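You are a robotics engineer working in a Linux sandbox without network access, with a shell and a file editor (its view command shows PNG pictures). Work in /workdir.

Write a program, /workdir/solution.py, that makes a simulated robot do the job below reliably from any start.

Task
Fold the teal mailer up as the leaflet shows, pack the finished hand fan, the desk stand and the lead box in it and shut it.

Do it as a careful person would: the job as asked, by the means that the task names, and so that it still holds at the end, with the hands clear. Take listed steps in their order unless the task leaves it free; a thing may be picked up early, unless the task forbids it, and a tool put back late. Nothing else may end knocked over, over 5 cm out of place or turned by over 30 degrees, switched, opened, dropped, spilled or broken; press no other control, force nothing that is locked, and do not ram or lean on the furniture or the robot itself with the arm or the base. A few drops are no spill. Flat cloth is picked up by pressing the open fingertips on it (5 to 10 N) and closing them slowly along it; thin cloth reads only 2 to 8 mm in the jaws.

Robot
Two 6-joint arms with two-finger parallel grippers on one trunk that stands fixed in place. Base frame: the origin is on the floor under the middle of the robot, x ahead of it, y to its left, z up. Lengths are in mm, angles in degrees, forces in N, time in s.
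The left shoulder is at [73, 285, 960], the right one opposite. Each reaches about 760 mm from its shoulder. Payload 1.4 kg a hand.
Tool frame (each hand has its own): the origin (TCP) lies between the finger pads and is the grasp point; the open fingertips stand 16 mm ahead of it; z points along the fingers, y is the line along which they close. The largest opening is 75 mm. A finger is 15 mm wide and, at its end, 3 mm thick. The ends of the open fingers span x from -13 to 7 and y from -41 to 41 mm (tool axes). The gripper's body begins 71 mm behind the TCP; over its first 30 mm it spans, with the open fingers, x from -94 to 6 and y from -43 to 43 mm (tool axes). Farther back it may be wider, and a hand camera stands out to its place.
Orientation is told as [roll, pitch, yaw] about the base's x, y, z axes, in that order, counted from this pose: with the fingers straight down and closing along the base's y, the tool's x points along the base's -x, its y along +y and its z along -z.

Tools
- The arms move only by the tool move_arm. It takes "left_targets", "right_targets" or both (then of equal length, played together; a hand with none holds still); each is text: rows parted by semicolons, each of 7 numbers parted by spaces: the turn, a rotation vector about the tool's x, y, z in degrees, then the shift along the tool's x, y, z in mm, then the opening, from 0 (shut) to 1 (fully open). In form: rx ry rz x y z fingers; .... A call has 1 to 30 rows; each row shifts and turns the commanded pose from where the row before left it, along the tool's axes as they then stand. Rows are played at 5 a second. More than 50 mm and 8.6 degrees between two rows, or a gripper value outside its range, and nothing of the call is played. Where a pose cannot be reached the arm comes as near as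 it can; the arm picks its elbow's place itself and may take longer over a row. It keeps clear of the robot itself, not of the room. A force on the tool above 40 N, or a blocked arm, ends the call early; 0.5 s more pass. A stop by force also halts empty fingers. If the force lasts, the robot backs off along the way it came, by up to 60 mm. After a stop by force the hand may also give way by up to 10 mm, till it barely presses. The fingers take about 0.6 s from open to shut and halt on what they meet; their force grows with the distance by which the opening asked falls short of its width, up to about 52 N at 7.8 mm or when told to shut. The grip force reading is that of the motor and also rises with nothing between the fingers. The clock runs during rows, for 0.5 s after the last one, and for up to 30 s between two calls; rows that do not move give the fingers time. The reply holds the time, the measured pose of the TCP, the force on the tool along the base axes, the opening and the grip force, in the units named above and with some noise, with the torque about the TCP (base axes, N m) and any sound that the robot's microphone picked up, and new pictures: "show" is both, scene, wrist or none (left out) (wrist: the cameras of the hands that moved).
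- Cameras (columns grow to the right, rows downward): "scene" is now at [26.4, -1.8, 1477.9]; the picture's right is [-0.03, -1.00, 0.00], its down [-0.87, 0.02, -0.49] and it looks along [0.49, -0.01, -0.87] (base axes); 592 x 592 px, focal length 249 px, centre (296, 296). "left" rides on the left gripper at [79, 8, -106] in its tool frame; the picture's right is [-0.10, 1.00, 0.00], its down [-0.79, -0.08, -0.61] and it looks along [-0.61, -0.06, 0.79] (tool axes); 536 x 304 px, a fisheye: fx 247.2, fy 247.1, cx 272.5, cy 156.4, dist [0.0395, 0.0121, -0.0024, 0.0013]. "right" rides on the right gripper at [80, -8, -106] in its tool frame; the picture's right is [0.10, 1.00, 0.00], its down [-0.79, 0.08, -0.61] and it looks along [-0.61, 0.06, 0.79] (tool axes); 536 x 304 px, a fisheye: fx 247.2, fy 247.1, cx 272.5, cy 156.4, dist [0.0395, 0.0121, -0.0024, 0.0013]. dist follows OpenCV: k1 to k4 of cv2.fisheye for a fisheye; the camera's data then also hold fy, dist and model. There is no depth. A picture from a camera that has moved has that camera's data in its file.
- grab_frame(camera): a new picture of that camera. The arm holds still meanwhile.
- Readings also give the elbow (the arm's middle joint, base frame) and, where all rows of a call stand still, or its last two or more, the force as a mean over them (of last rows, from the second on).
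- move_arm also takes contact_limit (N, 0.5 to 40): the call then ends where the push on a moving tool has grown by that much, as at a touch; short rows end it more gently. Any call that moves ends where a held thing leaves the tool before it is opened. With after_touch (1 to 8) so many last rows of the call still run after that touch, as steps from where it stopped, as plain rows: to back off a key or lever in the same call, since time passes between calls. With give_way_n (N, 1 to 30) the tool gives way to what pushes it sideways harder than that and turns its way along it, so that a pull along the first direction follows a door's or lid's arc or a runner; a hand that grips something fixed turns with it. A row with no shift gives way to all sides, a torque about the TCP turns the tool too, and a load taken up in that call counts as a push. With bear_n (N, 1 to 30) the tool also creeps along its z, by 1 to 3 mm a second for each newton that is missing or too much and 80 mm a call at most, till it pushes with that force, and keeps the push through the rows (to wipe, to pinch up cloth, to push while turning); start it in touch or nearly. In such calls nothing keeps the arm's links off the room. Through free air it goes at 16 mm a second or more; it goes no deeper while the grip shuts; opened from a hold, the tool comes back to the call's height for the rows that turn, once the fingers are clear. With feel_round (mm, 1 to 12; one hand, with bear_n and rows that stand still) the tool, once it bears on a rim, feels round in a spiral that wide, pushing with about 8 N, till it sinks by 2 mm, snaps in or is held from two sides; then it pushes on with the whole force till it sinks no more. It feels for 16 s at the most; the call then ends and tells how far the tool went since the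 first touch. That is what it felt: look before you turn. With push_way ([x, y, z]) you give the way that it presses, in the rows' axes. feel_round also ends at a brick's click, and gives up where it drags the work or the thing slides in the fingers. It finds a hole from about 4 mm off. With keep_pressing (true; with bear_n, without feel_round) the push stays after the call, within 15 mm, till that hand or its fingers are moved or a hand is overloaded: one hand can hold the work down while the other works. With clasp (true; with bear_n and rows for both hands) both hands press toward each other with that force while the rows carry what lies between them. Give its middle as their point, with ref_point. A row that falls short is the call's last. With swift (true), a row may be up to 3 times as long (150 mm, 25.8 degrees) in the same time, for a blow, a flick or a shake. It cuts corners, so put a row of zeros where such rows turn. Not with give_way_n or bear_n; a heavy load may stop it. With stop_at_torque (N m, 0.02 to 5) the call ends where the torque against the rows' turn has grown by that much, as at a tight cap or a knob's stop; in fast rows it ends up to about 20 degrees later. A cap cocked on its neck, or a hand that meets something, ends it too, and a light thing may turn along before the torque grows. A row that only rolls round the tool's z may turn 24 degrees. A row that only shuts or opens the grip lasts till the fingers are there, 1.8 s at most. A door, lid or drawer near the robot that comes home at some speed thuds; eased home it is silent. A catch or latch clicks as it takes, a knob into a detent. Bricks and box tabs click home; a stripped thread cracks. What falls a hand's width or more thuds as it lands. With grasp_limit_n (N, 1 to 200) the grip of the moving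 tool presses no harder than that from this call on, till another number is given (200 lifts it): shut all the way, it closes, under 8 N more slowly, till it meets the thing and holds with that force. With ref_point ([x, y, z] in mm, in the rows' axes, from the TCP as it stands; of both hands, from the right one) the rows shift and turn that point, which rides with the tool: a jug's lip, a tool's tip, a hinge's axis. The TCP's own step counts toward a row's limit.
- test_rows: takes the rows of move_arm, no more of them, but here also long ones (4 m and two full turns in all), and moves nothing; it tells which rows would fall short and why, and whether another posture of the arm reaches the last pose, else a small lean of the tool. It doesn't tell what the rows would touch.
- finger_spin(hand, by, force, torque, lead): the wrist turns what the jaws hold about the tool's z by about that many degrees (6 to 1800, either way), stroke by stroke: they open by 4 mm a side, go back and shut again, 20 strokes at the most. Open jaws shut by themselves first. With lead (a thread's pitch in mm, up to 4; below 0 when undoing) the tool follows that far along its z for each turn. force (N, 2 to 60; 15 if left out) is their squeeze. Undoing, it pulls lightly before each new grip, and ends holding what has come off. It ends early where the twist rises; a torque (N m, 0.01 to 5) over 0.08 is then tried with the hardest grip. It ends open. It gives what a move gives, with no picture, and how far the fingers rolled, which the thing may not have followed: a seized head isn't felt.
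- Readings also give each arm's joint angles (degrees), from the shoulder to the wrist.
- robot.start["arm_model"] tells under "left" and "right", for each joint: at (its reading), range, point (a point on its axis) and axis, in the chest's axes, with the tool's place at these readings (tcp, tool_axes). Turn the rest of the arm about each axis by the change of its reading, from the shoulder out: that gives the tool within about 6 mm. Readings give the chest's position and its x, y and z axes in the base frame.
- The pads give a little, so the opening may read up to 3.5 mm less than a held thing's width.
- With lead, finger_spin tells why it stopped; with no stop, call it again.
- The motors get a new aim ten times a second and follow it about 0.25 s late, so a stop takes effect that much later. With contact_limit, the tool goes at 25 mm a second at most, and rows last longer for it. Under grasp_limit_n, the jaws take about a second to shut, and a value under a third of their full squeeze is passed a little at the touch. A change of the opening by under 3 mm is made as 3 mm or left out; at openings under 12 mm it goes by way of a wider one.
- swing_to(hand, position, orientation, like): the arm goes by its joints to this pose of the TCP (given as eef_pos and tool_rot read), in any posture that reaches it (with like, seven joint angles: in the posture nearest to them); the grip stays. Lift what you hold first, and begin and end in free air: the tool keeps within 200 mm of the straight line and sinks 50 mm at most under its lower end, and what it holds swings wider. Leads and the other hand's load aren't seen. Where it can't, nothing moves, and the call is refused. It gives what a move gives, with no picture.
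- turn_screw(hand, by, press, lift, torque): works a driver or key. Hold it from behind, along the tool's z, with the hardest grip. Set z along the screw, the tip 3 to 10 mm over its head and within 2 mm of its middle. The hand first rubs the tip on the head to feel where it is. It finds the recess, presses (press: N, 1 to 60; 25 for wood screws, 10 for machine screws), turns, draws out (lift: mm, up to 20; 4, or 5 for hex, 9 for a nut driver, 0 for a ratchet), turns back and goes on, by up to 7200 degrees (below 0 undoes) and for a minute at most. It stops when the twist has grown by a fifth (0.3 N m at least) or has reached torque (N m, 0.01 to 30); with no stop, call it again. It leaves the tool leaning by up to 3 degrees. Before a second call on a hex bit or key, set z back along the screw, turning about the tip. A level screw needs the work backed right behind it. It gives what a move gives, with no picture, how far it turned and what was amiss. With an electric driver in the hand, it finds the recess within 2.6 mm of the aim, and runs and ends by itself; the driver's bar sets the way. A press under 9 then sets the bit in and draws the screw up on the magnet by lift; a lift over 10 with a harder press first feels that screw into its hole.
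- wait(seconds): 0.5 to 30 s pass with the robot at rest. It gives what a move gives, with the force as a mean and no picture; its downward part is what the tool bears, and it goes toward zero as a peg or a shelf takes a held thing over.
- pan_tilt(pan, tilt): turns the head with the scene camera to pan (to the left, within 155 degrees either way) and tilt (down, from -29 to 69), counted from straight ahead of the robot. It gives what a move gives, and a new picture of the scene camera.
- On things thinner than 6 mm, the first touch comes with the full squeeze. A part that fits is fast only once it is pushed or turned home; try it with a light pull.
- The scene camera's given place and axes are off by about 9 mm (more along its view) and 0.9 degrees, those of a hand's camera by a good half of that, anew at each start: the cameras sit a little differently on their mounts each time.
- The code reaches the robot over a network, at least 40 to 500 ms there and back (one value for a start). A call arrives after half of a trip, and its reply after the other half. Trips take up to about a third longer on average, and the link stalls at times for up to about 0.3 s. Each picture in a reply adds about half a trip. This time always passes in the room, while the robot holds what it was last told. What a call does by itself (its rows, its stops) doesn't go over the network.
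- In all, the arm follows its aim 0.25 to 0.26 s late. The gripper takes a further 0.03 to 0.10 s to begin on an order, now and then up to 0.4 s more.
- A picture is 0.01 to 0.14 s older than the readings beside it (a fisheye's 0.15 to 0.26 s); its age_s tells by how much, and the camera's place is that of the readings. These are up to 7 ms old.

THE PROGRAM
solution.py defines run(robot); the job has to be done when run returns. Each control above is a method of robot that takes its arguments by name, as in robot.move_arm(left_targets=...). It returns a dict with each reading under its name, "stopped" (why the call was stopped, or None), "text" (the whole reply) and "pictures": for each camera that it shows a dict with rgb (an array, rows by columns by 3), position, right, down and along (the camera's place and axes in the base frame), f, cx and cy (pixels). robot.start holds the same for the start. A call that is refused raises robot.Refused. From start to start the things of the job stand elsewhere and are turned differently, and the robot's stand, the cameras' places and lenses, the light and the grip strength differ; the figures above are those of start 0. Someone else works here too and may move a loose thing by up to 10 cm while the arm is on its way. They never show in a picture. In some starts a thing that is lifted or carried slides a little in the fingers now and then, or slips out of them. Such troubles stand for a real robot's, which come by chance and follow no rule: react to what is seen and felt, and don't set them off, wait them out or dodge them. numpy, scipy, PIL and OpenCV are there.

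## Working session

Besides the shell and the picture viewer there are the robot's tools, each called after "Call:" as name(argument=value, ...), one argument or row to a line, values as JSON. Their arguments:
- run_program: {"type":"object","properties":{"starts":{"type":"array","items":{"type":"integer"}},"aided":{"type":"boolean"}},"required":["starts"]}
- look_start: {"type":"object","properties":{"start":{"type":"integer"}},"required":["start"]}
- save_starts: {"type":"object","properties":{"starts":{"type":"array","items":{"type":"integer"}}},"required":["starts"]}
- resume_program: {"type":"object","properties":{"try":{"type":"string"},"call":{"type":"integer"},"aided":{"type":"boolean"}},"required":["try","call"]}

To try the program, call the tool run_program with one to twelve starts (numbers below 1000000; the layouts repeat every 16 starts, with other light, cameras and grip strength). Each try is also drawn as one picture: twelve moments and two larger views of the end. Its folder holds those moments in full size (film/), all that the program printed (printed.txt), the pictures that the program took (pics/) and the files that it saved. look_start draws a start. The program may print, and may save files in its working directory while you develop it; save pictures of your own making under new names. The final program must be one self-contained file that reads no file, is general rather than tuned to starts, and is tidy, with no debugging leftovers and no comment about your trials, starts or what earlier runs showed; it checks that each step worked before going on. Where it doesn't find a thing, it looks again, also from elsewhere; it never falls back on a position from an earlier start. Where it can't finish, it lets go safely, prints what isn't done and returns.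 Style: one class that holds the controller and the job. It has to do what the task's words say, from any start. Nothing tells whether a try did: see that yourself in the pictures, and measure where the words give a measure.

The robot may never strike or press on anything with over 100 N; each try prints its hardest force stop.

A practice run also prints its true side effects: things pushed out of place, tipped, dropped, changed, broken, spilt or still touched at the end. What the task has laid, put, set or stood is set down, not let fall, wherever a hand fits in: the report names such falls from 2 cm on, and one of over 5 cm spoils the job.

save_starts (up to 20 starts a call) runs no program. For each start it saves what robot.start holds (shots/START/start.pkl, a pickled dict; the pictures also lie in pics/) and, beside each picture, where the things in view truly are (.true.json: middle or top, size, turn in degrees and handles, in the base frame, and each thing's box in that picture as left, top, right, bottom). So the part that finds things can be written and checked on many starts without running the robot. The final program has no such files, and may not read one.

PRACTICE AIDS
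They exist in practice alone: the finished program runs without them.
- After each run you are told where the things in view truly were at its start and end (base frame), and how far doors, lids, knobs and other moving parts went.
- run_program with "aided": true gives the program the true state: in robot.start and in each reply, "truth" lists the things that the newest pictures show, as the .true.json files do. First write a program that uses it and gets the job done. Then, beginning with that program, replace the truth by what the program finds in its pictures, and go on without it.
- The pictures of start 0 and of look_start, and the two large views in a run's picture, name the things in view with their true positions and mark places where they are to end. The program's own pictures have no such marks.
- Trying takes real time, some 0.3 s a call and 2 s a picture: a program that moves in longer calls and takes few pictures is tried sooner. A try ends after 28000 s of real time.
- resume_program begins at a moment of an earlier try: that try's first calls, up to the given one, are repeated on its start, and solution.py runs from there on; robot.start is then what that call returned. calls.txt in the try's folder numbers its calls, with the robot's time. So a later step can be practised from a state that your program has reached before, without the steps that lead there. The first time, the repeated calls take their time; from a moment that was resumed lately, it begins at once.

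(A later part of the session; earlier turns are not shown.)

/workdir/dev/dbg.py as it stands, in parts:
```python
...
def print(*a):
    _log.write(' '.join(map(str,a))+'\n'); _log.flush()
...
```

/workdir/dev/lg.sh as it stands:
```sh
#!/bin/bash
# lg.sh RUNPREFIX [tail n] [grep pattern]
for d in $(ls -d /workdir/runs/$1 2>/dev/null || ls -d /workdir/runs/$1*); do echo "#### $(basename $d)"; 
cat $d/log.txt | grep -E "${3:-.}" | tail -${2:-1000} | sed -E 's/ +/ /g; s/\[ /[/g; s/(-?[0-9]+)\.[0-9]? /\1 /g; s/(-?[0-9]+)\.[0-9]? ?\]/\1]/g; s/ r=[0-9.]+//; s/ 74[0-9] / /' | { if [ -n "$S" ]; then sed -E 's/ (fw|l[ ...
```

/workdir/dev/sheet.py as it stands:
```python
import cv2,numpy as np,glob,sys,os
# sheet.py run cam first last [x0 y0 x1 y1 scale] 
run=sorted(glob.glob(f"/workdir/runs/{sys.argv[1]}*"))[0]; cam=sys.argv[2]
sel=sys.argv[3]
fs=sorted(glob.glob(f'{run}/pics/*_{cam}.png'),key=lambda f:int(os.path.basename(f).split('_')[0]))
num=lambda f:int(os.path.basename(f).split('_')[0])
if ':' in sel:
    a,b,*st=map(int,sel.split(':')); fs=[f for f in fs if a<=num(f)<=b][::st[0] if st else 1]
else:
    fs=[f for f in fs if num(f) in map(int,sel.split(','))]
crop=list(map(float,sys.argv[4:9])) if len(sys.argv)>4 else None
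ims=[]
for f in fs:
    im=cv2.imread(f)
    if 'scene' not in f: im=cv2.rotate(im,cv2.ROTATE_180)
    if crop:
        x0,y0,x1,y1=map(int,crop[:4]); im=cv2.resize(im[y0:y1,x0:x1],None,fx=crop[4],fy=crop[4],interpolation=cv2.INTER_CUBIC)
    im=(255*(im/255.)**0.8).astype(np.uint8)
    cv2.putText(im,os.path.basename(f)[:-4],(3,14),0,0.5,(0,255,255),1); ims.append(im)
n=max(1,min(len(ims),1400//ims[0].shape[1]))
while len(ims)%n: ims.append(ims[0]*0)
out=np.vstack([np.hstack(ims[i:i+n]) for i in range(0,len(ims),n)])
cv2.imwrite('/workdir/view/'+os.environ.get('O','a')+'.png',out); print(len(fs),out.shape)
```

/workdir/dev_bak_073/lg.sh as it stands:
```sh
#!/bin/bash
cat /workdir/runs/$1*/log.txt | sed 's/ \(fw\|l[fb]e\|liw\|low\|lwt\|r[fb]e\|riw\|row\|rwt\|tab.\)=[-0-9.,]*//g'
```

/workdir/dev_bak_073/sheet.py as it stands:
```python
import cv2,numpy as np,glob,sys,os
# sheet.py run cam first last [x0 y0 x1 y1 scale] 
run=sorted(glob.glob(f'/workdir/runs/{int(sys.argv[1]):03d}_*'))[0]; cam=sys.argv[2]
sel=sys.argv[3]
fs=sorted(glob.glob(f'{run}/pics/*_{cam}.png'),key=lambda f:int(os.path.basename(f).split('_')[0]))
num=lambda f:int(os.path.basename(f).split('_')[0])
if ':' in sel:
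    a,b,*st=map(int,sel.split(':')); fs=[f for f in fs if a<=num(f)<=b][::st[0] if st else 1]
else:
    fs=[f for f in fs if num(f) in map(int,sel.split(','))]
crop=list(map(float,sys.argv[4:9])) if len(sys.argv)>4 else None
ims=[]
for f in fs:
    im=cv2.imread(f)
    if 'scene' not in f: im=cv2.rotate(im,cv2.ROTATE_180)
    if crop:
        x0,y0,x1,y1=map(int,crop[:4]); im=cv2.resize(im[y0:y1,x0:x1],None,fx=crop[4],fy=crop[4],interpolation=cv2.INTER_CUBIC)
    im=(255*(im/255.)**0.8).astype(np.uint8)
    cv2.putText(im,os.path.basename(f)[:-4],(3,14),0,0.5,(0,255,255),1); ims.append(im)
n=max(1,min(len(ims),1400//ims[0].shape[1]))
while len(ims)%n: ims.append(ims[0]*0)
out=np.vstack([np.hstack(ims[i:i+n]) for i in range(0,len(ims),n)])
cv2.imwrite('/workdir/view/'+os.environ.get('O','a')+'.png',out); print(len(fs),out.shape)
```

```bash
cd /workdir; for s in 14 5 7 1; do W=150 dev/lg.sh 079_start$s 1000 'wing again|\] bw |s\] bw |back:' | tail -6 | sed -E 's/ (l|r)wing/ w/g; s/ (lfe|rfe|low|row|lwt|rwt|lbe|rbe)=[-0-9]+//g; s/ o=2//'; done; for s in 14 5 7 1; do W=250 dev/lg.sh 079_start$s 1000 'pressed [0-9]+ |squeezed' | sed -E 's/\| box.*tabl/tabl/; s/\| box.*tabr/tabr/'; done
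```

```text
[154 251s] back: l [140 116 101] e=[-3 1 1] F=[-2 -0 0] | box 316 -50 6 2 bw=38 w=24 l=8 
[181 294s] wing again: l [154 115 71] e=[-1 -0 -1] F=[-3 -0 0] | box 377 -45 2 0 bw=32 w=17 l=5 
[183 298s] bw 76: l [84 117 114] e=[-5 0 -1] F=[4 2 0] | box 372 -44 4 0 bw=69 w=10 l=7 
[185 301s] bw 118: l [-5 116 102] e=[-15 0 -2] F=[-1 3 11] | box 370 -45 4 1 w=-7 l=4 
[187 305s] bw 160: l [-52 115 56] e=[-11 -1 6] F=[0 8 11] | box 370 -44 4 0 w=-14 
[191 314s] back: l [59 113 125] e=[-3 -2 7] F=[-2 0 2] | box 371 -45 4 2 l=2 
[126 200s] back: r [150 -117 106] e=[-0 -2 -0] F=[-3 -1 1] | box 372 37 -2 1 bw=39 l=6 w=25 
[134 209s] wing again: r [150 -114 73] e=[-1 1 -5 ] F=[5 -0 -0] | box 372 37 -2 0 bw=34 l=5 w=21 
[136 213s] bw 82: r [74 -116 113] e=[-3 0 -4 ] F=[5 -2 -0] | box 367 38 -3 0 l=6 w=6 
[138 217s] bw 124: r [-18 -114 91] e=[-18 2 -7] F=[-1 -1 13] | box 364 38 -4 0 l=-3 w=-9 
[140 220s] bw 160: r [-50 -113 56] e=[-8 2 6] F=[-2 -6 11] | box 364 38 -4 0 w=-14 
[144 229s] back: r [61 -113 123 ] e=[-2 3 4] F=[-1 -0 1] | box 365 38 -4 2 l=2 
[146 286s] back: r [150 -113 110] e=[0 0 4] F=[-2 -1 1] | box 377 44 -7 2 bw=43 l=2 w=24 
[154 297s] wing again: r [146 -113 80] e=[-1 2 -2] F=[3 0 -0] | box 377 44 -7 0 bw=41 w=21 
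[156 302s] bw 82: r [71 -115 113] e=[-6 0 -3] F=[4 -2 0] | box 374 45 -8 0 w=5 
[158 307s] bw 124: r [-17 -115 86] e=[-17 1 -12] F=[1 1 8] | box 374 45 -8 0 l=-9 w=-8 
[160 311s] bw 160: r [-39 -114 62] e=[2 1 12] F=[1 -7 13] | box 374 45 -8 0 w=-15 
[164 322s] back: r [63 -113 120] e=[-0 3 2] F=[-1 -1 1] | box 374 45 -8 1 bw=89 
[165 261s] back: r [148 -117 108] e=[-2 -3 1] F=[-2 -0 0] | box 375 52 -1 2 bw=42 w=25 
[173 270s] wing again: r [149 -116 78 ] e=[-2 -1 -0] F=[-4 -1 0] | box 375 52 -1 0 bw=39 w=22 
[175 273s] bw 82: r [71 -118 114] e=[-6 -1 -2] F=[4 -3 0] | box 370 52 -3 0 bw=78 l=2 w=6 
[177 277s] bw 124: r [-19 -116 90] e=[-19 -0 -8] F=[-1 0 11] | box 370 52 -3 0 l=-8 w=-8 
[179 280s] bw 160: r [-48 -116 54] e=[-6 -0 4] F=[-2 -6 11] | box 370 52 -3 0 w=-12 
[183 289s] back: r [62 -114 125] e=[-1 2 7 ] F=[-2 0 1] | box 371 52 -3 2 bw=88 
#### 079_start14
[275 431s] squeezed: l [-27 110 24] e=[-5 0 0] F=[1 -2 4] o=8 tabl=107.2,2.3
[278 434s] pressed 13 2: l [-31 112 16] e=[-9 2 -8] F=[0 -2 18] o=9 tabl=107.2,0.7
[330 500s] squeezed: r [-21 -108 26] e=[0 1 2] F=[-0 2 5] o=8 tabl=107.0,0 tabr=107.1,2.1
[333 503s] pressed 13 0: r [-21 -110 22] e=[0 -0 -4] F=[1 2 16 ] o=9 tabl=107.2,0 tabr=107.0,1.1
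[337 506s] pressed 7 2: r [-26 -110 13] e=[-4 -0 -12] F=[3 3 7] o=10 tabl=107.2,0 tabr=107.0,0.6
#### 079_start5
[226 337s] squeezed: r [-25 -110 22] e=[-3 -0 -1] F=[0 2 3] o=8 tabr=107.1,2.1
[229 341s] pressed 13 2: r [-31 -114 2] e=[-9 -4 -19] F=[0 3 20] o=9 tabr=107.1,0.0
[281 401s] squeezed: l [-25 109 24] e=[-3 -1 0] F=[-0 -3 2] o=8 tabl=107.1,1 tabr=107.2,-0.0
[284 404s] pressed 13 2: l [-28 111 16] e=[-6 1 -7] F=[1 -3 16] o=9 tabl=107.0,0 tabr=107.2,-0.0
#### 079_start7
[242 463s] squeezed: r [-26 -109 24] e=[-4 0 0] F=[0 2 5] o=8 tabr=107.2,2.2
[245 468s] pressed 13 2: r [-28 -112 10] e=[-6 -2 -13] F=[0 1 15] o=9 tabr=107.1,0.3
[297 552s] squeezed: l [-23 110 24] e=[-1 0 0] F=[2 -2 4] o=8 tabl=107.2,2 tabr=107.2,0.1
[300 557s] pressed 13 2: l [-25 112 20] e=[-3 2 -4] F=[0 -1 20 ] o=9 tabl=107.2,0 tabr=107.2,0.1
#### 079_start1
[265 393s] squeezed: r [-36 -104 66] e=[-14 5 42] F=[-7 -4 27] o=21 | box 367 54 1 0 bw=68 fw=85 rbe=92 rfe=102 riw=101 row=91 rwt=5 
[268 398s] pressed 13 0: r [-35 -106 65] e=[-13 4 -0] F=[-1 1 23] o=21 | box 367 54 1 0 bw=69 fw=85 rbe=90 rfe=92 riw=100 row=90 rwt=8 
[272 400s] pressed 7 0: r [-35 -106 65] e=[-13 3 -0] F=[-1 1 22] o=21 | box 367 54 1 0 bw=69 fw=85 rbe=89 rfe=92 riw=98 row=89 rwt=12 
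[274 401s] pressed 5 0: r [-35 -106 65 ] e=[-13 3 -1] F=[-1 1 22] o=21 | box 367 54 1 0 bw=69 fw=85 rbe=89 rfe=92 riw=98 row=89 rwt=12 
[324 458s] squeezed: l [-30 117 13] e=[-8 7 -10] F=[3 -1 0] o=2 | box 364 41 1 0 fw=78 lbe=90 lfe=93 rbe=90 rfe=90 riw=123 row=90 rwt=9 
[327 462s] pressed 13 0: l [-30 116 9] e=[4 -2 1] F=[-0 -0 19] o=2 | box 364 41 1 0 fw=78 lbe=90 lfe=93 rbe=90 rfe=91 riw=124 row=90 rwt=9 
```

```bash
cd /workdir; W=170 dev/lg.sh 079_start1 1000 | sed -n '/MARK back wall/,/squeezed/p' | grep -v -E '^ locate|grip says' | sed -E 's/ (l|r)wing/ w/g; s/ (lfe|low|lwt|lbe)=[-0-9]+//g; s/ o=2//' | cut -c1-150 | head -32
```

```text
== MARK back wall call 184 t 288.7
[187 294s] tipped: r [149 -115 81] e=[-2 0 2] F=[-3 0 0] | box 340 57 779 2 32 bw=69 rbe=-9 w=26 
 # 190 left hand out of reach, row 7 (row 7: the arm would meet the robot's body; short by 11 mm and 0 degrees)
[192 302s] round: l [-78 65 102] e=[1 -2 1] F=[-1 -0 1] o=67 | box 338 57 781 2 33 bw=69 rbe=-9 w=26 
[194 304s] front pinch: l [-64 59 96] e=[2 -1 1 ] F=[-4 3 4] | box 349 51 775 2 30 bw=70 fw=22 l=-4 rbe=-6 w=28 
[196 307s] released: l [-60 56 101] e=[6 -5 5] F=[-1 2 1] | box 353 47 778 2 33 bw=74 fw=18 w=4 
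[199 310s] down: l [-71 57 40] e=[3 2 5] F=[-4 6 27] | box 340 61 3 0 bw=73 fw=88 w=4 
[202 318s] fw 120: l [-55 58 41] e=[3 0 0] F=[-1 0 12] | box 340 61 3 0 bw=73 fw=107 w=4 
[204 319s] fw 90: l [-72 59 43] e=[-1 1 3 ] F=[-0 3 15] | box 341 61 3 0 bw=73 fw=89 w=4 
== MARK fold_walls call 208 t 322.7
[211 329s] ear 1 133: r [31 -81 37] e=[3 1 5] F=[-1 -1 1] o=0 | box 353 50 1 0 bw=74 fw=88 rbe=132 w=4 
[213 331s] ear 1 155: r [46 -75 35 ] e=[6 -2 3 ] F=[-1 -1 2 ] o=0 | box 353 50 1 0 bw=70 fw=88 rbe=148 w=4 
[215 332s] ear 1 158: r [48 -74 33] e=[6 -3 1] F=[-2 -2 2] o=0 | box 353 50 1 0 bw=70 fw=88 rbe=150 w=4 
[218 335s] ear 1: r [48 -74 33] e=[6 -3 1] F=[-2 -1 0] o=0 | box 354 50 1 0 bw=70 fw=88 rbe=150 w=4 
[220 338s] ear left: r [-0 -184 96] e=[-0 0 1] F=[0 0 -1] o=0 | box 354 50 1 0 bw=70 fw=88 rbe=87 w=4 
[223 344s] ear -1 154: r [-35 -85 44] e=[-6 -2 -0] F=[-0 -2 -0] o=0 | box 355 50 2 0 bw=70 fw=88 rbe=87 rfe=150 
[225 345s] ear -1 163: r [-40 -83 44] e=[-9 -3 -0] F=[-1 -3 0] o=0 | box 355 50 2 0 bw=70 fw=88 rbe=87 rfe=158 
[228 349s] ear -1: r [-41 -83 44] e=[-11 -3 -0] F=[-0 -2 0] o=0 | box 356 50 2 0 bw=70 fw=87 rbe=87 rfe=160 
[230 352s] ear left: r [-1 -189 92] e=[-1 -4 -2] F=[1 0 -0] o=0 | box 356 50 2 0 bw=70 fw=87 rbe=87 rfe=92 w=4 
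[235 359s] wing: r [96 -117 112] e=[-1 -0 -0] F=[-0 -0 1] o=0 | box 360 51 3 0 fw=68 rbe=87 rfe=92 
[240 372s] dressed: r [-4 -277 122] e=[-4 2 2] F=[-0 0 0] o=0 | box 361 51 3 0 bw=66 fw=68 rfe=92 
[245 377s] under: r [-36 -236 6] e=[-1 -8 -5] F=[1 -5 -0] o=0 | box 355 64 0 1 bw=67 fw=68 rbe=87 rfe=92 
[248 379s] lowered: r [-21 -236 15 ] e=[13 -14 -7 ] F=[2 -6 -0] o=0 | box 361 62 2 0 bw=67 fw=66 rbe=87 rfe=92 riw=6 row=3 rwt=6 
[250 382s] 65: r [-28 -144 106] e=[-6 -1 -3] F=[0 -1 -2 ] o=0 | box 362 61 2 0 bw=67 fw=66 rbe=87 rfe=92 riw=6 row=65 rwt=7 
[254 386s] 90: r [-38 -94 90] e=[-17 0 -3] F=[-2 -2 2] o=38 | box 367 54 1 0 bw=67 fw=85 rbe=98 rfe=100 riw=12 row=91 rwt=42 
[257 388s] over: r [-35 -99 78] e=[-12 2 0] F=[-2 -1 4] o=74 | box 367 54 1 0 bw=67 fw=85 rbe=95 rfe=101 riw=67 row=91 rwt=27 
[260 390s] astride: r [-36 -104 70] e=[-13 -0 14] F=[-1 2 11] o=70 | box 367 54 1 0 bw=67 fw=85 rbe=92 rfe=95 riw=89 row=91 rwt=15 
[263 392s] closing: r [-36 -102 65] e=[-14 5 41] F=[-5 -3 27]5 | box 367 54 1 0 bw=68 fw=85 rbe=92 rfe=104 riw=99 row=91 rwt=6 
[265 393s] squeezed: r [-36 -104 66] e=[-14 5 42] F=[-7 -4 27]1 | box 367 54 1 0 bw=68 fw=85 rbe=92 rfe=102 riw=101 row=91 rwt=5 
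```

```bash
cd /workdir; S=1 W=170 dev/lg.sh 079_start14 14 | sed -E 's/ (l|r)wing/ \1w/g';  S=1 W=170 dev/lg.sh 079_start5 1000 | sed -n '/MARK flap/,$p' | sed -E 's/ (l|r)wing/ \1w/g' | head -24
```

```text
#### 079_start14
== MARK pack_things call 421 t 619.8
 locate[422] d= [5 1] -0 q 0 0.04 
[426 628s] side wall: r [-27 -111 40] e=[2 -1 0] F=[-0 0 3] o=8 | box 379 -32 -1 0 bw=90
 locate[429] d= [5 -0] -0 q 0.51 0.02 
[435 643s] flap: l [61 58 220] e=[-0 0 5] F=[-2 2 0] o=2 | box 427 -25 2 0 bw=90
[437 646s] flap (-10, 60): l [64 61 206] e=[-3 3 1] F=[-2 0 2] o=2 | box 427 -25 2 0 bw=86 l=-7 tf=60
[439 648s] flap (-22, 118): l [85 61 177 ] e=[-2 3 -2] F=[-5 -2 3] o=2 | box 427 -25 2 0 bw=85 l=-17 tf=117
[441 653s] held: l [85 61 176] e=[-2 3 -2] F=[-5 -0 2] o=2 | box 427 -25 2 0 bw=85 l=-17 tf=117
[443 657s] released: l [33 133 206] e=[-0 1 0] F=[2 -0 -0] o=34 | box 427 -25 2 0 bw=89 l=-4 tf=68
 locate[446] d= [5 0] 0 q 0.64 0.04 flap=68-1
== MARK flap call 446 t 661.4
 locate[448] d= [5 0] 0 q 0.64 0.04 left_wing=2-0 right_wing=-1-4 lid=-4+2
EXC Failed('the right hand cannot reach [492 -236 902]') ['run:1679', 'exp:1686', 'shut:1589', 'fold_wings:1340', 'move:412', 'aim:421', 'joints_for:372', 'within_reach:1
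== MARK end call 448 t 667.2
== MARK flap call 411 t 583.6
 locate[413] d= [4 0] -0 q 0.63 0.05 left_wing=-1+1 right_wing=3+1 lid=-3+3
[417 596s] wings: l [64 126 144] e=[0 1 -1] F=[-1 0 0] o=2 | box 428 -23 2 0 tf=68
 r [65 -126 150] e=[0 -1 4 ] F=[-1 0 0] o=2.1
[421 606s] held: l [30 85 142] e=[-8 -13 -3] F=[-1 3 0] o=22 | box 427 -22 2 0 lw=123 rw=108 tf=68
 r [39 -92 145] e=[-0 6 -0] F=[-1 -4 1] o=22.8
 locate[424] d= [5 -0] -0 q 0.62 0.05 left_wing=69+4 right_wing=60+5 lid=-4+4
== MARK wings call 424 t 611.1
[427 619s] in: l [22 93 150] e=[-7 -9 0] F=[-5 0 -0] o=54 | box 431 -19 0 0 bw=90 lw=107 l=-4 rw=105 tf=68
 r [24 -94 156] e=[-5 7 6] F=[-4 -1 -0] o=54.9
[429 621s] 20: l [-6 93 138] e=[-12 -8 3] F=[3 2 0] o=39 | box 411 -17 0 0 lw=118 l=7 rw=108 tf=68
 r [-5 -93 143 ] e=[-11 8 8 ] F=[2 -2 0] o=39.3
[431 624s] 42: l [-25 91 114 ] e=[-10 -10 5] F=[1 2 1] o=39 | box 401 -16 0 0 lw=122 l=23 rw=109 tf=68
 r [-25 -93 113] e=[-9 8 4] F=[2 -2 0] o=39.3
[434 629s] 66: l [-34 92 72] e=[-9 -2 -1] F=[-0 2 3] o=39 | box 401 -16 0 0 lw=120 l=53 rw=104 tf=67
 r [-30 -95 70] e=[-6 -0 -2] F=[0 -2 2] o=39.3
 locate[437] d= [4 0] -0 q 0.58 0.04 left_wing=83+3 right_wing=82+4 lid=24+4 flap=67-1
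== MARK wings in call 437 t 637.0
[440 644s] A: l [-40 1 149] e=[-6 1 -3] F=[3 -2 2] o=54 | box 403 -15 0 0 bw=91 lw=88 l=42 rw=88 tf=67
[442 647s] rho 11 force 5.0: l [-21 2 117] e=[-12 2 0] F=[-3 0 5] o=51 | box 408 -14 0 0 bw=91 lw=88 l=52 rw=88 tf=104
[444 648s] rho 3 force 8.4: l [-16 4 108] e=[-5 4 -5] F=[-0 -3 4] o=51 | box 408 -14 0 0 bw=91 lw=88 l=55 rw=88 tf=114
[446 649s] rho -0 force 9.3: l [-15 5 105] e=[-1 5 -4] F=[-1 -1 3] o=51 | box 410 -13 0 0 bw=91 lw=88 l=56 rw=88 tf=118
[448 651s] 62: l [-10 5 95] e=[10 5 2] F=[-1 -2 3] o=51 | box 410 -13 0 0 bw=91 lw=88 l=57 rw=88 tf=128
[451 652s] 70: l [-6 5 89] e=[17 4 9] F=[-0 -1 2] o=51 | box 410 -13 0 0 bw=91 lw=88 l=56 rw=88 tf=133
```

```bash
cd /workdir; S=1 W=170 dev/lg.sh 079_start7 1000 | sed -n '/MARK fold_sides/,$p' | sed -E 's/ (l|r)wing/ \1w/g' | grep -v spot | tail -32
```

```text
[318 592s] shut: r [289 -134 2] e=[-0 -0 -4] F=[1 1 -0] o=42 | box 256 -1 805 -10 90 rw=3
 locate[320] d= [125 -19] -5 q 0.87 0.17 
[327 607s] over: r [11 41 67] e=[1 -0 1] F=[0 4 -0] o=37 | box 325 188 805 -12 90 bw=90 rw=3
 items {' fan': (164, 235, 22, 117, 0), 'tand': (43, -162, 71, 85, 28), ' box': (303, -452, 11, 10, 0)}
[331 612s] down: r [46 70 47] e=[8 28 29] F=[-1 -2 9] o=37 | box 359 207 806 -12 90 bw=90 rw=3
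[334 616s] away: r [-4 44 111] e=[3 2 5] F=[0 -0 -0] o=44 | box 360 207 805 -12 90 bw=90
 items {' fan': (147, 227, 22, 131, 0), 'tand': (61, -155, 15, 87, 4), ' box': (272, -478, 11, 10, 0)}
[344 637s] shut: r [284 -242 4] e=[0 -0 -2] F=[2 0 -1] o=42 | box 360 207 805 -12 90 bw=90
 locate[346] d= [102 -149] -2 q 0.54 0.51 
[352 650s] over: r [8 -50 60] e=[-2 -8 -5] F=[1 1 -1] o=35 | box 371 211 805 -12 90 bw=90
 items {' fan': (141, 225, 22, 136, 0), 'tand': (52, -161, 13, 85, 0), ' box': (54, -189, 62, 86, 27)}
[356 655s] down: r [40 -47 14] e=[2 -5 -3] F=[-0 -0 1 ] o=35 | box 380 222 806 -12 90 bw=90
[359 660s] away: r [-5 -51 103 ] e=[2 -9 -3] F=[0 -0 -0] o=45 | box 380 222 806 -12 90 bw=90
 items {' fan': (140, 219, 22, 142, 0), 'tand': (36, -157, 13, 80, 0), ' box': (93, -190, 13, 89, 2)}
aside hand fan (1, -10, 0) [573 415 ] [448 328 740] -180
[377 699s] shut: l [64 376 7] e=[1 -0 0] F=[6 3 0] o=41 | box 455 262 805 -43 90 bw=90
[384 710s] aside: l [-42 251 87] e=[-3 -2 1] F=[0 -1 -1] o=74 | box 421 163 805 -30 90 bw=90
[393 725s] shut: l [-40 252 8] e=[-5 -0 1] F=[-2 -0 0] o=41 | box 421 163 805 -30 90 bw=90
 # 394 stopped in row 4 (left hand): the held thing left the tool; 
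[405 747s] shut: l [-39 243 4] e=[0 -0 -2] F=[0 1 3 ] o=41 | box 422 160 805 -31 90 bw=90
 locate[407] d= [91 -99] 30 q 0.83 0.21 
[414 762s] over: l [-8 24 95] e=[1 3 -1] F=[1 -2 -1] o=41 | box 496 53 808 -27 93 bw=90 l=2
 items {' fan': (-58, 17, 114, 116, 1), 'tand': (-108, -88, 13, 86, 0), ' box': (-33, -144, 11, 72, 0)}
[418 768s] down: l [-3 16 61 ] e=[13 -5 51 ] F=[-8 8 22] o=41 | box 501 42 805 -25 90
[421 772s] away: l [-2 19 107] e=[12 -1 0] F=[-0 -1 -0] o=44 | box 501 39 806 -24 91
 items {' fan': (-72, 34, 22, 104, 0), 'tand': (-123, -71, 13, 83, 0), ' box': (-51, -132, 11, 69, 0)}
== MARK pack_things call 422 t 776.2
 locate[423] d= [39 -55] 13 q 0.64 0.23 
[427 785s] side wall: r [-34 -116 33] e=[-4 -6 -6] F=[-1 -0 0] o=0 | box 502 40 807 -25 91
 locate[430] d= [65 -57] 22 q 0.69 0 
EXC Failed('the left hand cannot reach [575 147 954]') ['run:1679', 'exp:1686', 'shut:1585', 'fold_flap:1308', 'go:691', 'move:412', 'aim:421', 'joints_for:372', 'within_
== MARK end call 432 t 798.8
```

```bash
cd /workdir; S=1 W=170 dev/lg.sh 079_start5 11 | sed -E 's/ (l|r)wing/ \1w/g'; W=200 dev/lg.sh 079_start7 1000 | sed -n '/pressed 13 2: l/,/shut: r/p' | sed -E 's/ (lfe|rfe|rbe|lbe|tab.)=[-0-9.,]+//g'; python3 dev/sheet.py 079_start5 scene 438:466 190 150 400 360 1.6; ls runs/079_start7/film
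```

```text
#### 079_start5
[448 651s] 62: l [-10 5 95] e=[10 5 2] F=[-1 -2 3] o=51 | box 410 -13 0 0 bw=91 lw=88 l=57 rw=88 tf=128
[451 652s] 70: l [-6 5 89] e=[17 4 9] F=[-0 -1 2] o=51 | box 410 -13 0 0 bw=91 lw=88 l=56 rw=88 tf=133
 locate[455] d= [74 -61] -66 q 0.31 0.46 lid=-12+82 flap=172-66
[456 661s] off: l [-46 106 166] e=[1 8 -3] F=[3 -0 -1] o=9 | box 336 146 762 61 9 bw=89 lw=70 l=-13 rw=63 tf=172
[459 666s] pressed 3: l [-33 11 129] e=[-3 11 61] F=[-0 6 38 ] o=9 | box 341 43 55 0 bw=91 lw=70 l=-7 rw=63 tf=172
 # 460 stopped in row 2 (left hand): at 43 N ; 
[462 673s] pressed 9: l [-30 9 136] e=[1 -2 -0] F=[0 -0 2] o=9 | box 341 43 55 0 bw=91 lw=70 l=-7 rw=63 tf=172
== MARK shut call 464 t 679.7
[466 685s] end: l [-203 327 201 ] e=[-3 -3 -3 ] F=[2 1 0] o=75 | box 335 246 52 0 bw=89 lw=70 rw=62 tf=105
 items {' fan': (-7, 12, 25, -82, 0), 'tand': (39, 56, 16, -89, 0), ' box': (44, -33, 14, -89, 0)}
== MARK end call 466 t 685.3
[300 557s] pressed 13 2: l [-25 112 20] e=[-3 2 -4] F=[0 -1 20 ] o=9 | box 370 38 -3 0 fw=89 liw=100 low=90 lwt=80 riw=96 row=90 rwt=84
[302 560s] relaxed: l [-23 110 22] e=[2 -1 2] F=[0 -1 6] o=8 | box 370 38 -3 0 fw=89 liw=100 low=90 lwt=80 riw=96 row=90 rwt=84
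 grip says [369 40 ] -3.3
[306 569s] pressed: r [-16 -109 66] e=[-6 0 -2] F=[-1 0 24] o=0 | box 370 38 -3 0 liw=86 low=90 lwt=94 riw=86 rwing=4 row=90 rwt=94
 locate[309] d= [125 -23] -3 q 0.86 0.16 
== MARK fold_sides call 309 t 575.5
 spot[311] desk stand right [567 -211 2] d= [0 -0] -0 q 0.94 0.05
 spot[313] desk stand right [563 -212 0] d= [-3 -2] -2 q 0.94 0.06
[318 592s] shut: r [289 -134 2] e=[-0 -0 -4] F=[1 1 -0] o=42 | box 256 -1 805 -10 90 liw=86 low=90 lwt=93 riw=85 rwing=3 row=90 rwt=94
11 (1008, 1344, 3)
00_0s.png
01_291s.png
02_404s.png
03_471s.png
04_531s.png
05_557s.png
06_608s.png
07_656s.png
08_736s.png
09_762s.png
10_777s.png
11_799s.png
```

View /workdir/view/a.png

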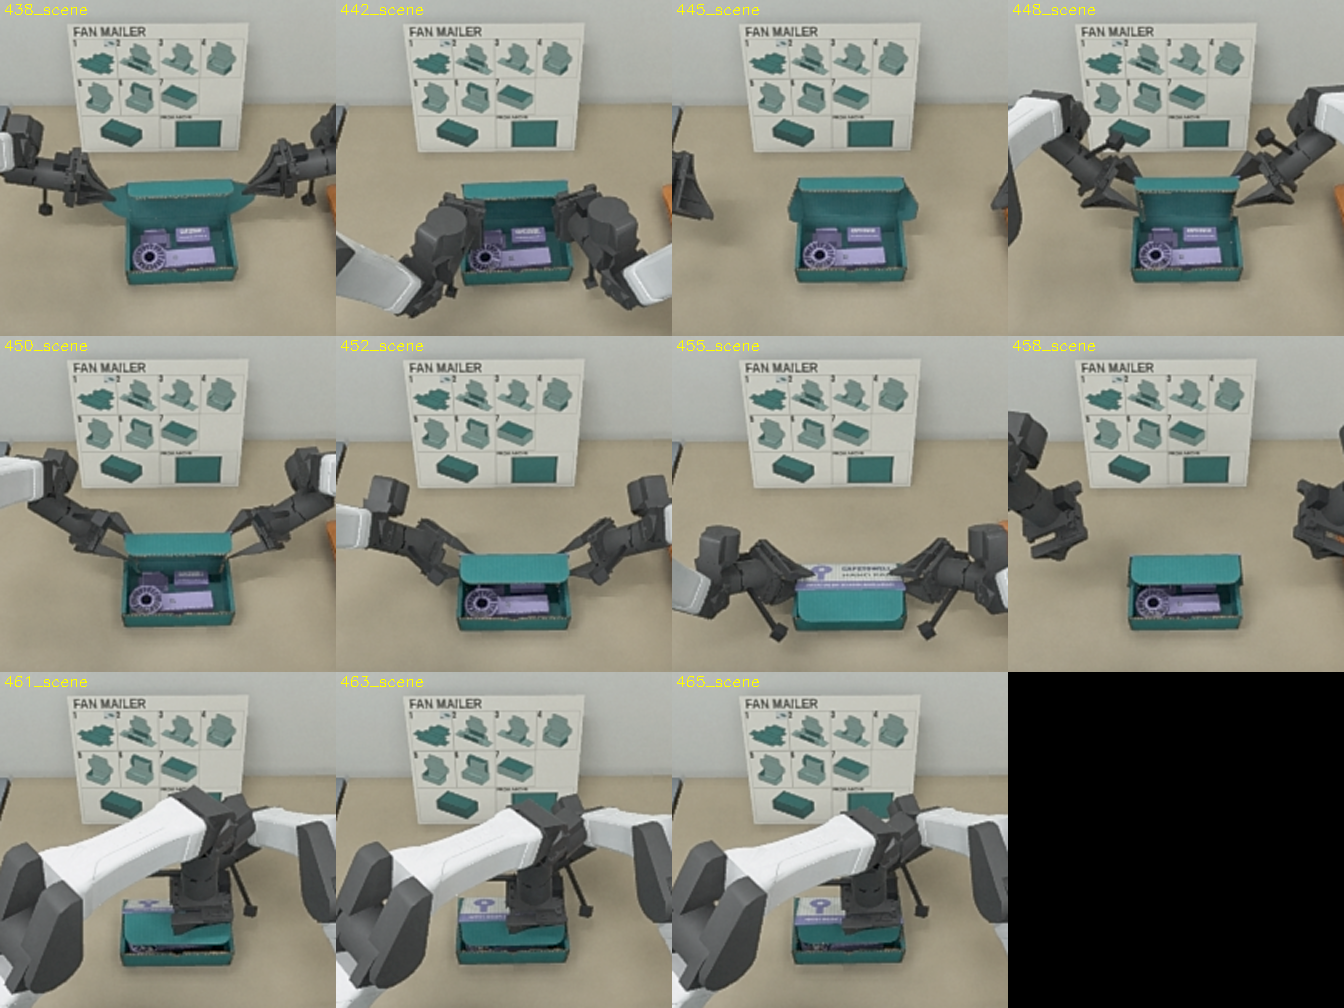

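```bash
cd /workdir; python3 - <<'E'
import glob,os,json
fs=sorted(glob.glob('runs/079_start7/pics/*_scene.png'),key=lambda f:int(os.path.basename(f).split('_')[0]))
print([int(os.path.basename(f).split('_')[0]) for f in fs if 300<int(os.path.basename(f).split('_')[0])<345])
E
sed -n '304,311p' runs/079_start7/calls.txt | cut -c1-150; python3 dev/sheet.py 079_start7 scene 315:340 150 130 430 410 1.2; python3 dev/rr.py 079_start7 303 309 left,right o | cut -c1-170
```

```text
[301, 304, 308, 310, 313, 318, 321, 324, 326, 330, 333, 342, 344]
304 564.9 s move_arm
305 569.0 s move_arm
306 569.4 s grab_frame
307 572.3 s move_arm
308 575.5 s move_arm
309 576.0 s grab_frame
310 580.5 s move_arm
311 580.9 s grab_frame
6 (672, 1344, 3)
303 563 l[-11.6 107.3 92.0] e[0 -3 -0] ff[0 0 0] F[-2 1 0] o0 r[-13.8 -106.4 94.2] e[-2 4 2] ff[0 0 0] F[-2 -1 0] o0 | 370 38 -3 lwt=80 rwt=84 liw=99 low=90 lfe=90 riw=96
304 565 l[-10.1 109.2 76.2] e[-0 -1 0] ff[0 0 0] F[0 0 1] o0 r[-13.6 -106.5 76.3] e[-4 4 0] ff[0 0 0] F[0 0 2] o0 | 370 38 -3 lwt=80 rwt=84 liw=99 low=90 riw=96 rfe=90 lf
305 569 l[-13.0 109.6 66.9] e[-3 -0 -2] ff[0 0 -20] F[-3 -0 26] o0 r[-16.3 -109.3 66.6] e[-6 1 -2] ff[0 0 -20] F[-1 0 25] o0 | 370 38 -3 lwt=94 rwt=94 rfe=90 liw=87 low=9
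307 572 l[-21.0 158.5 119.8] e[-1 -9 -0] ff[0 0 0] F[0 -0 -2] o75 r[-22.9 -153.6 121.0] e[-3 14 1] ff[0 0 0] F[-0 1 -1] o75 | 269 5 -4 rfe=90 lfe=90 rwt=94 lwt=93 riw=85 
308 576 l[6.0 289.9 132.9] e[-9 -3 -3] ff[0 0 0] F[3 -1 1] o75 r[4.2 -294.8 133.6] e[-10 -2 -3] ff[0 0 0] F[1 1 0] o75 | 256 -1 -10 rfe=90 rwt=94 row=90 riw=85 rlw=3 lfe=
```

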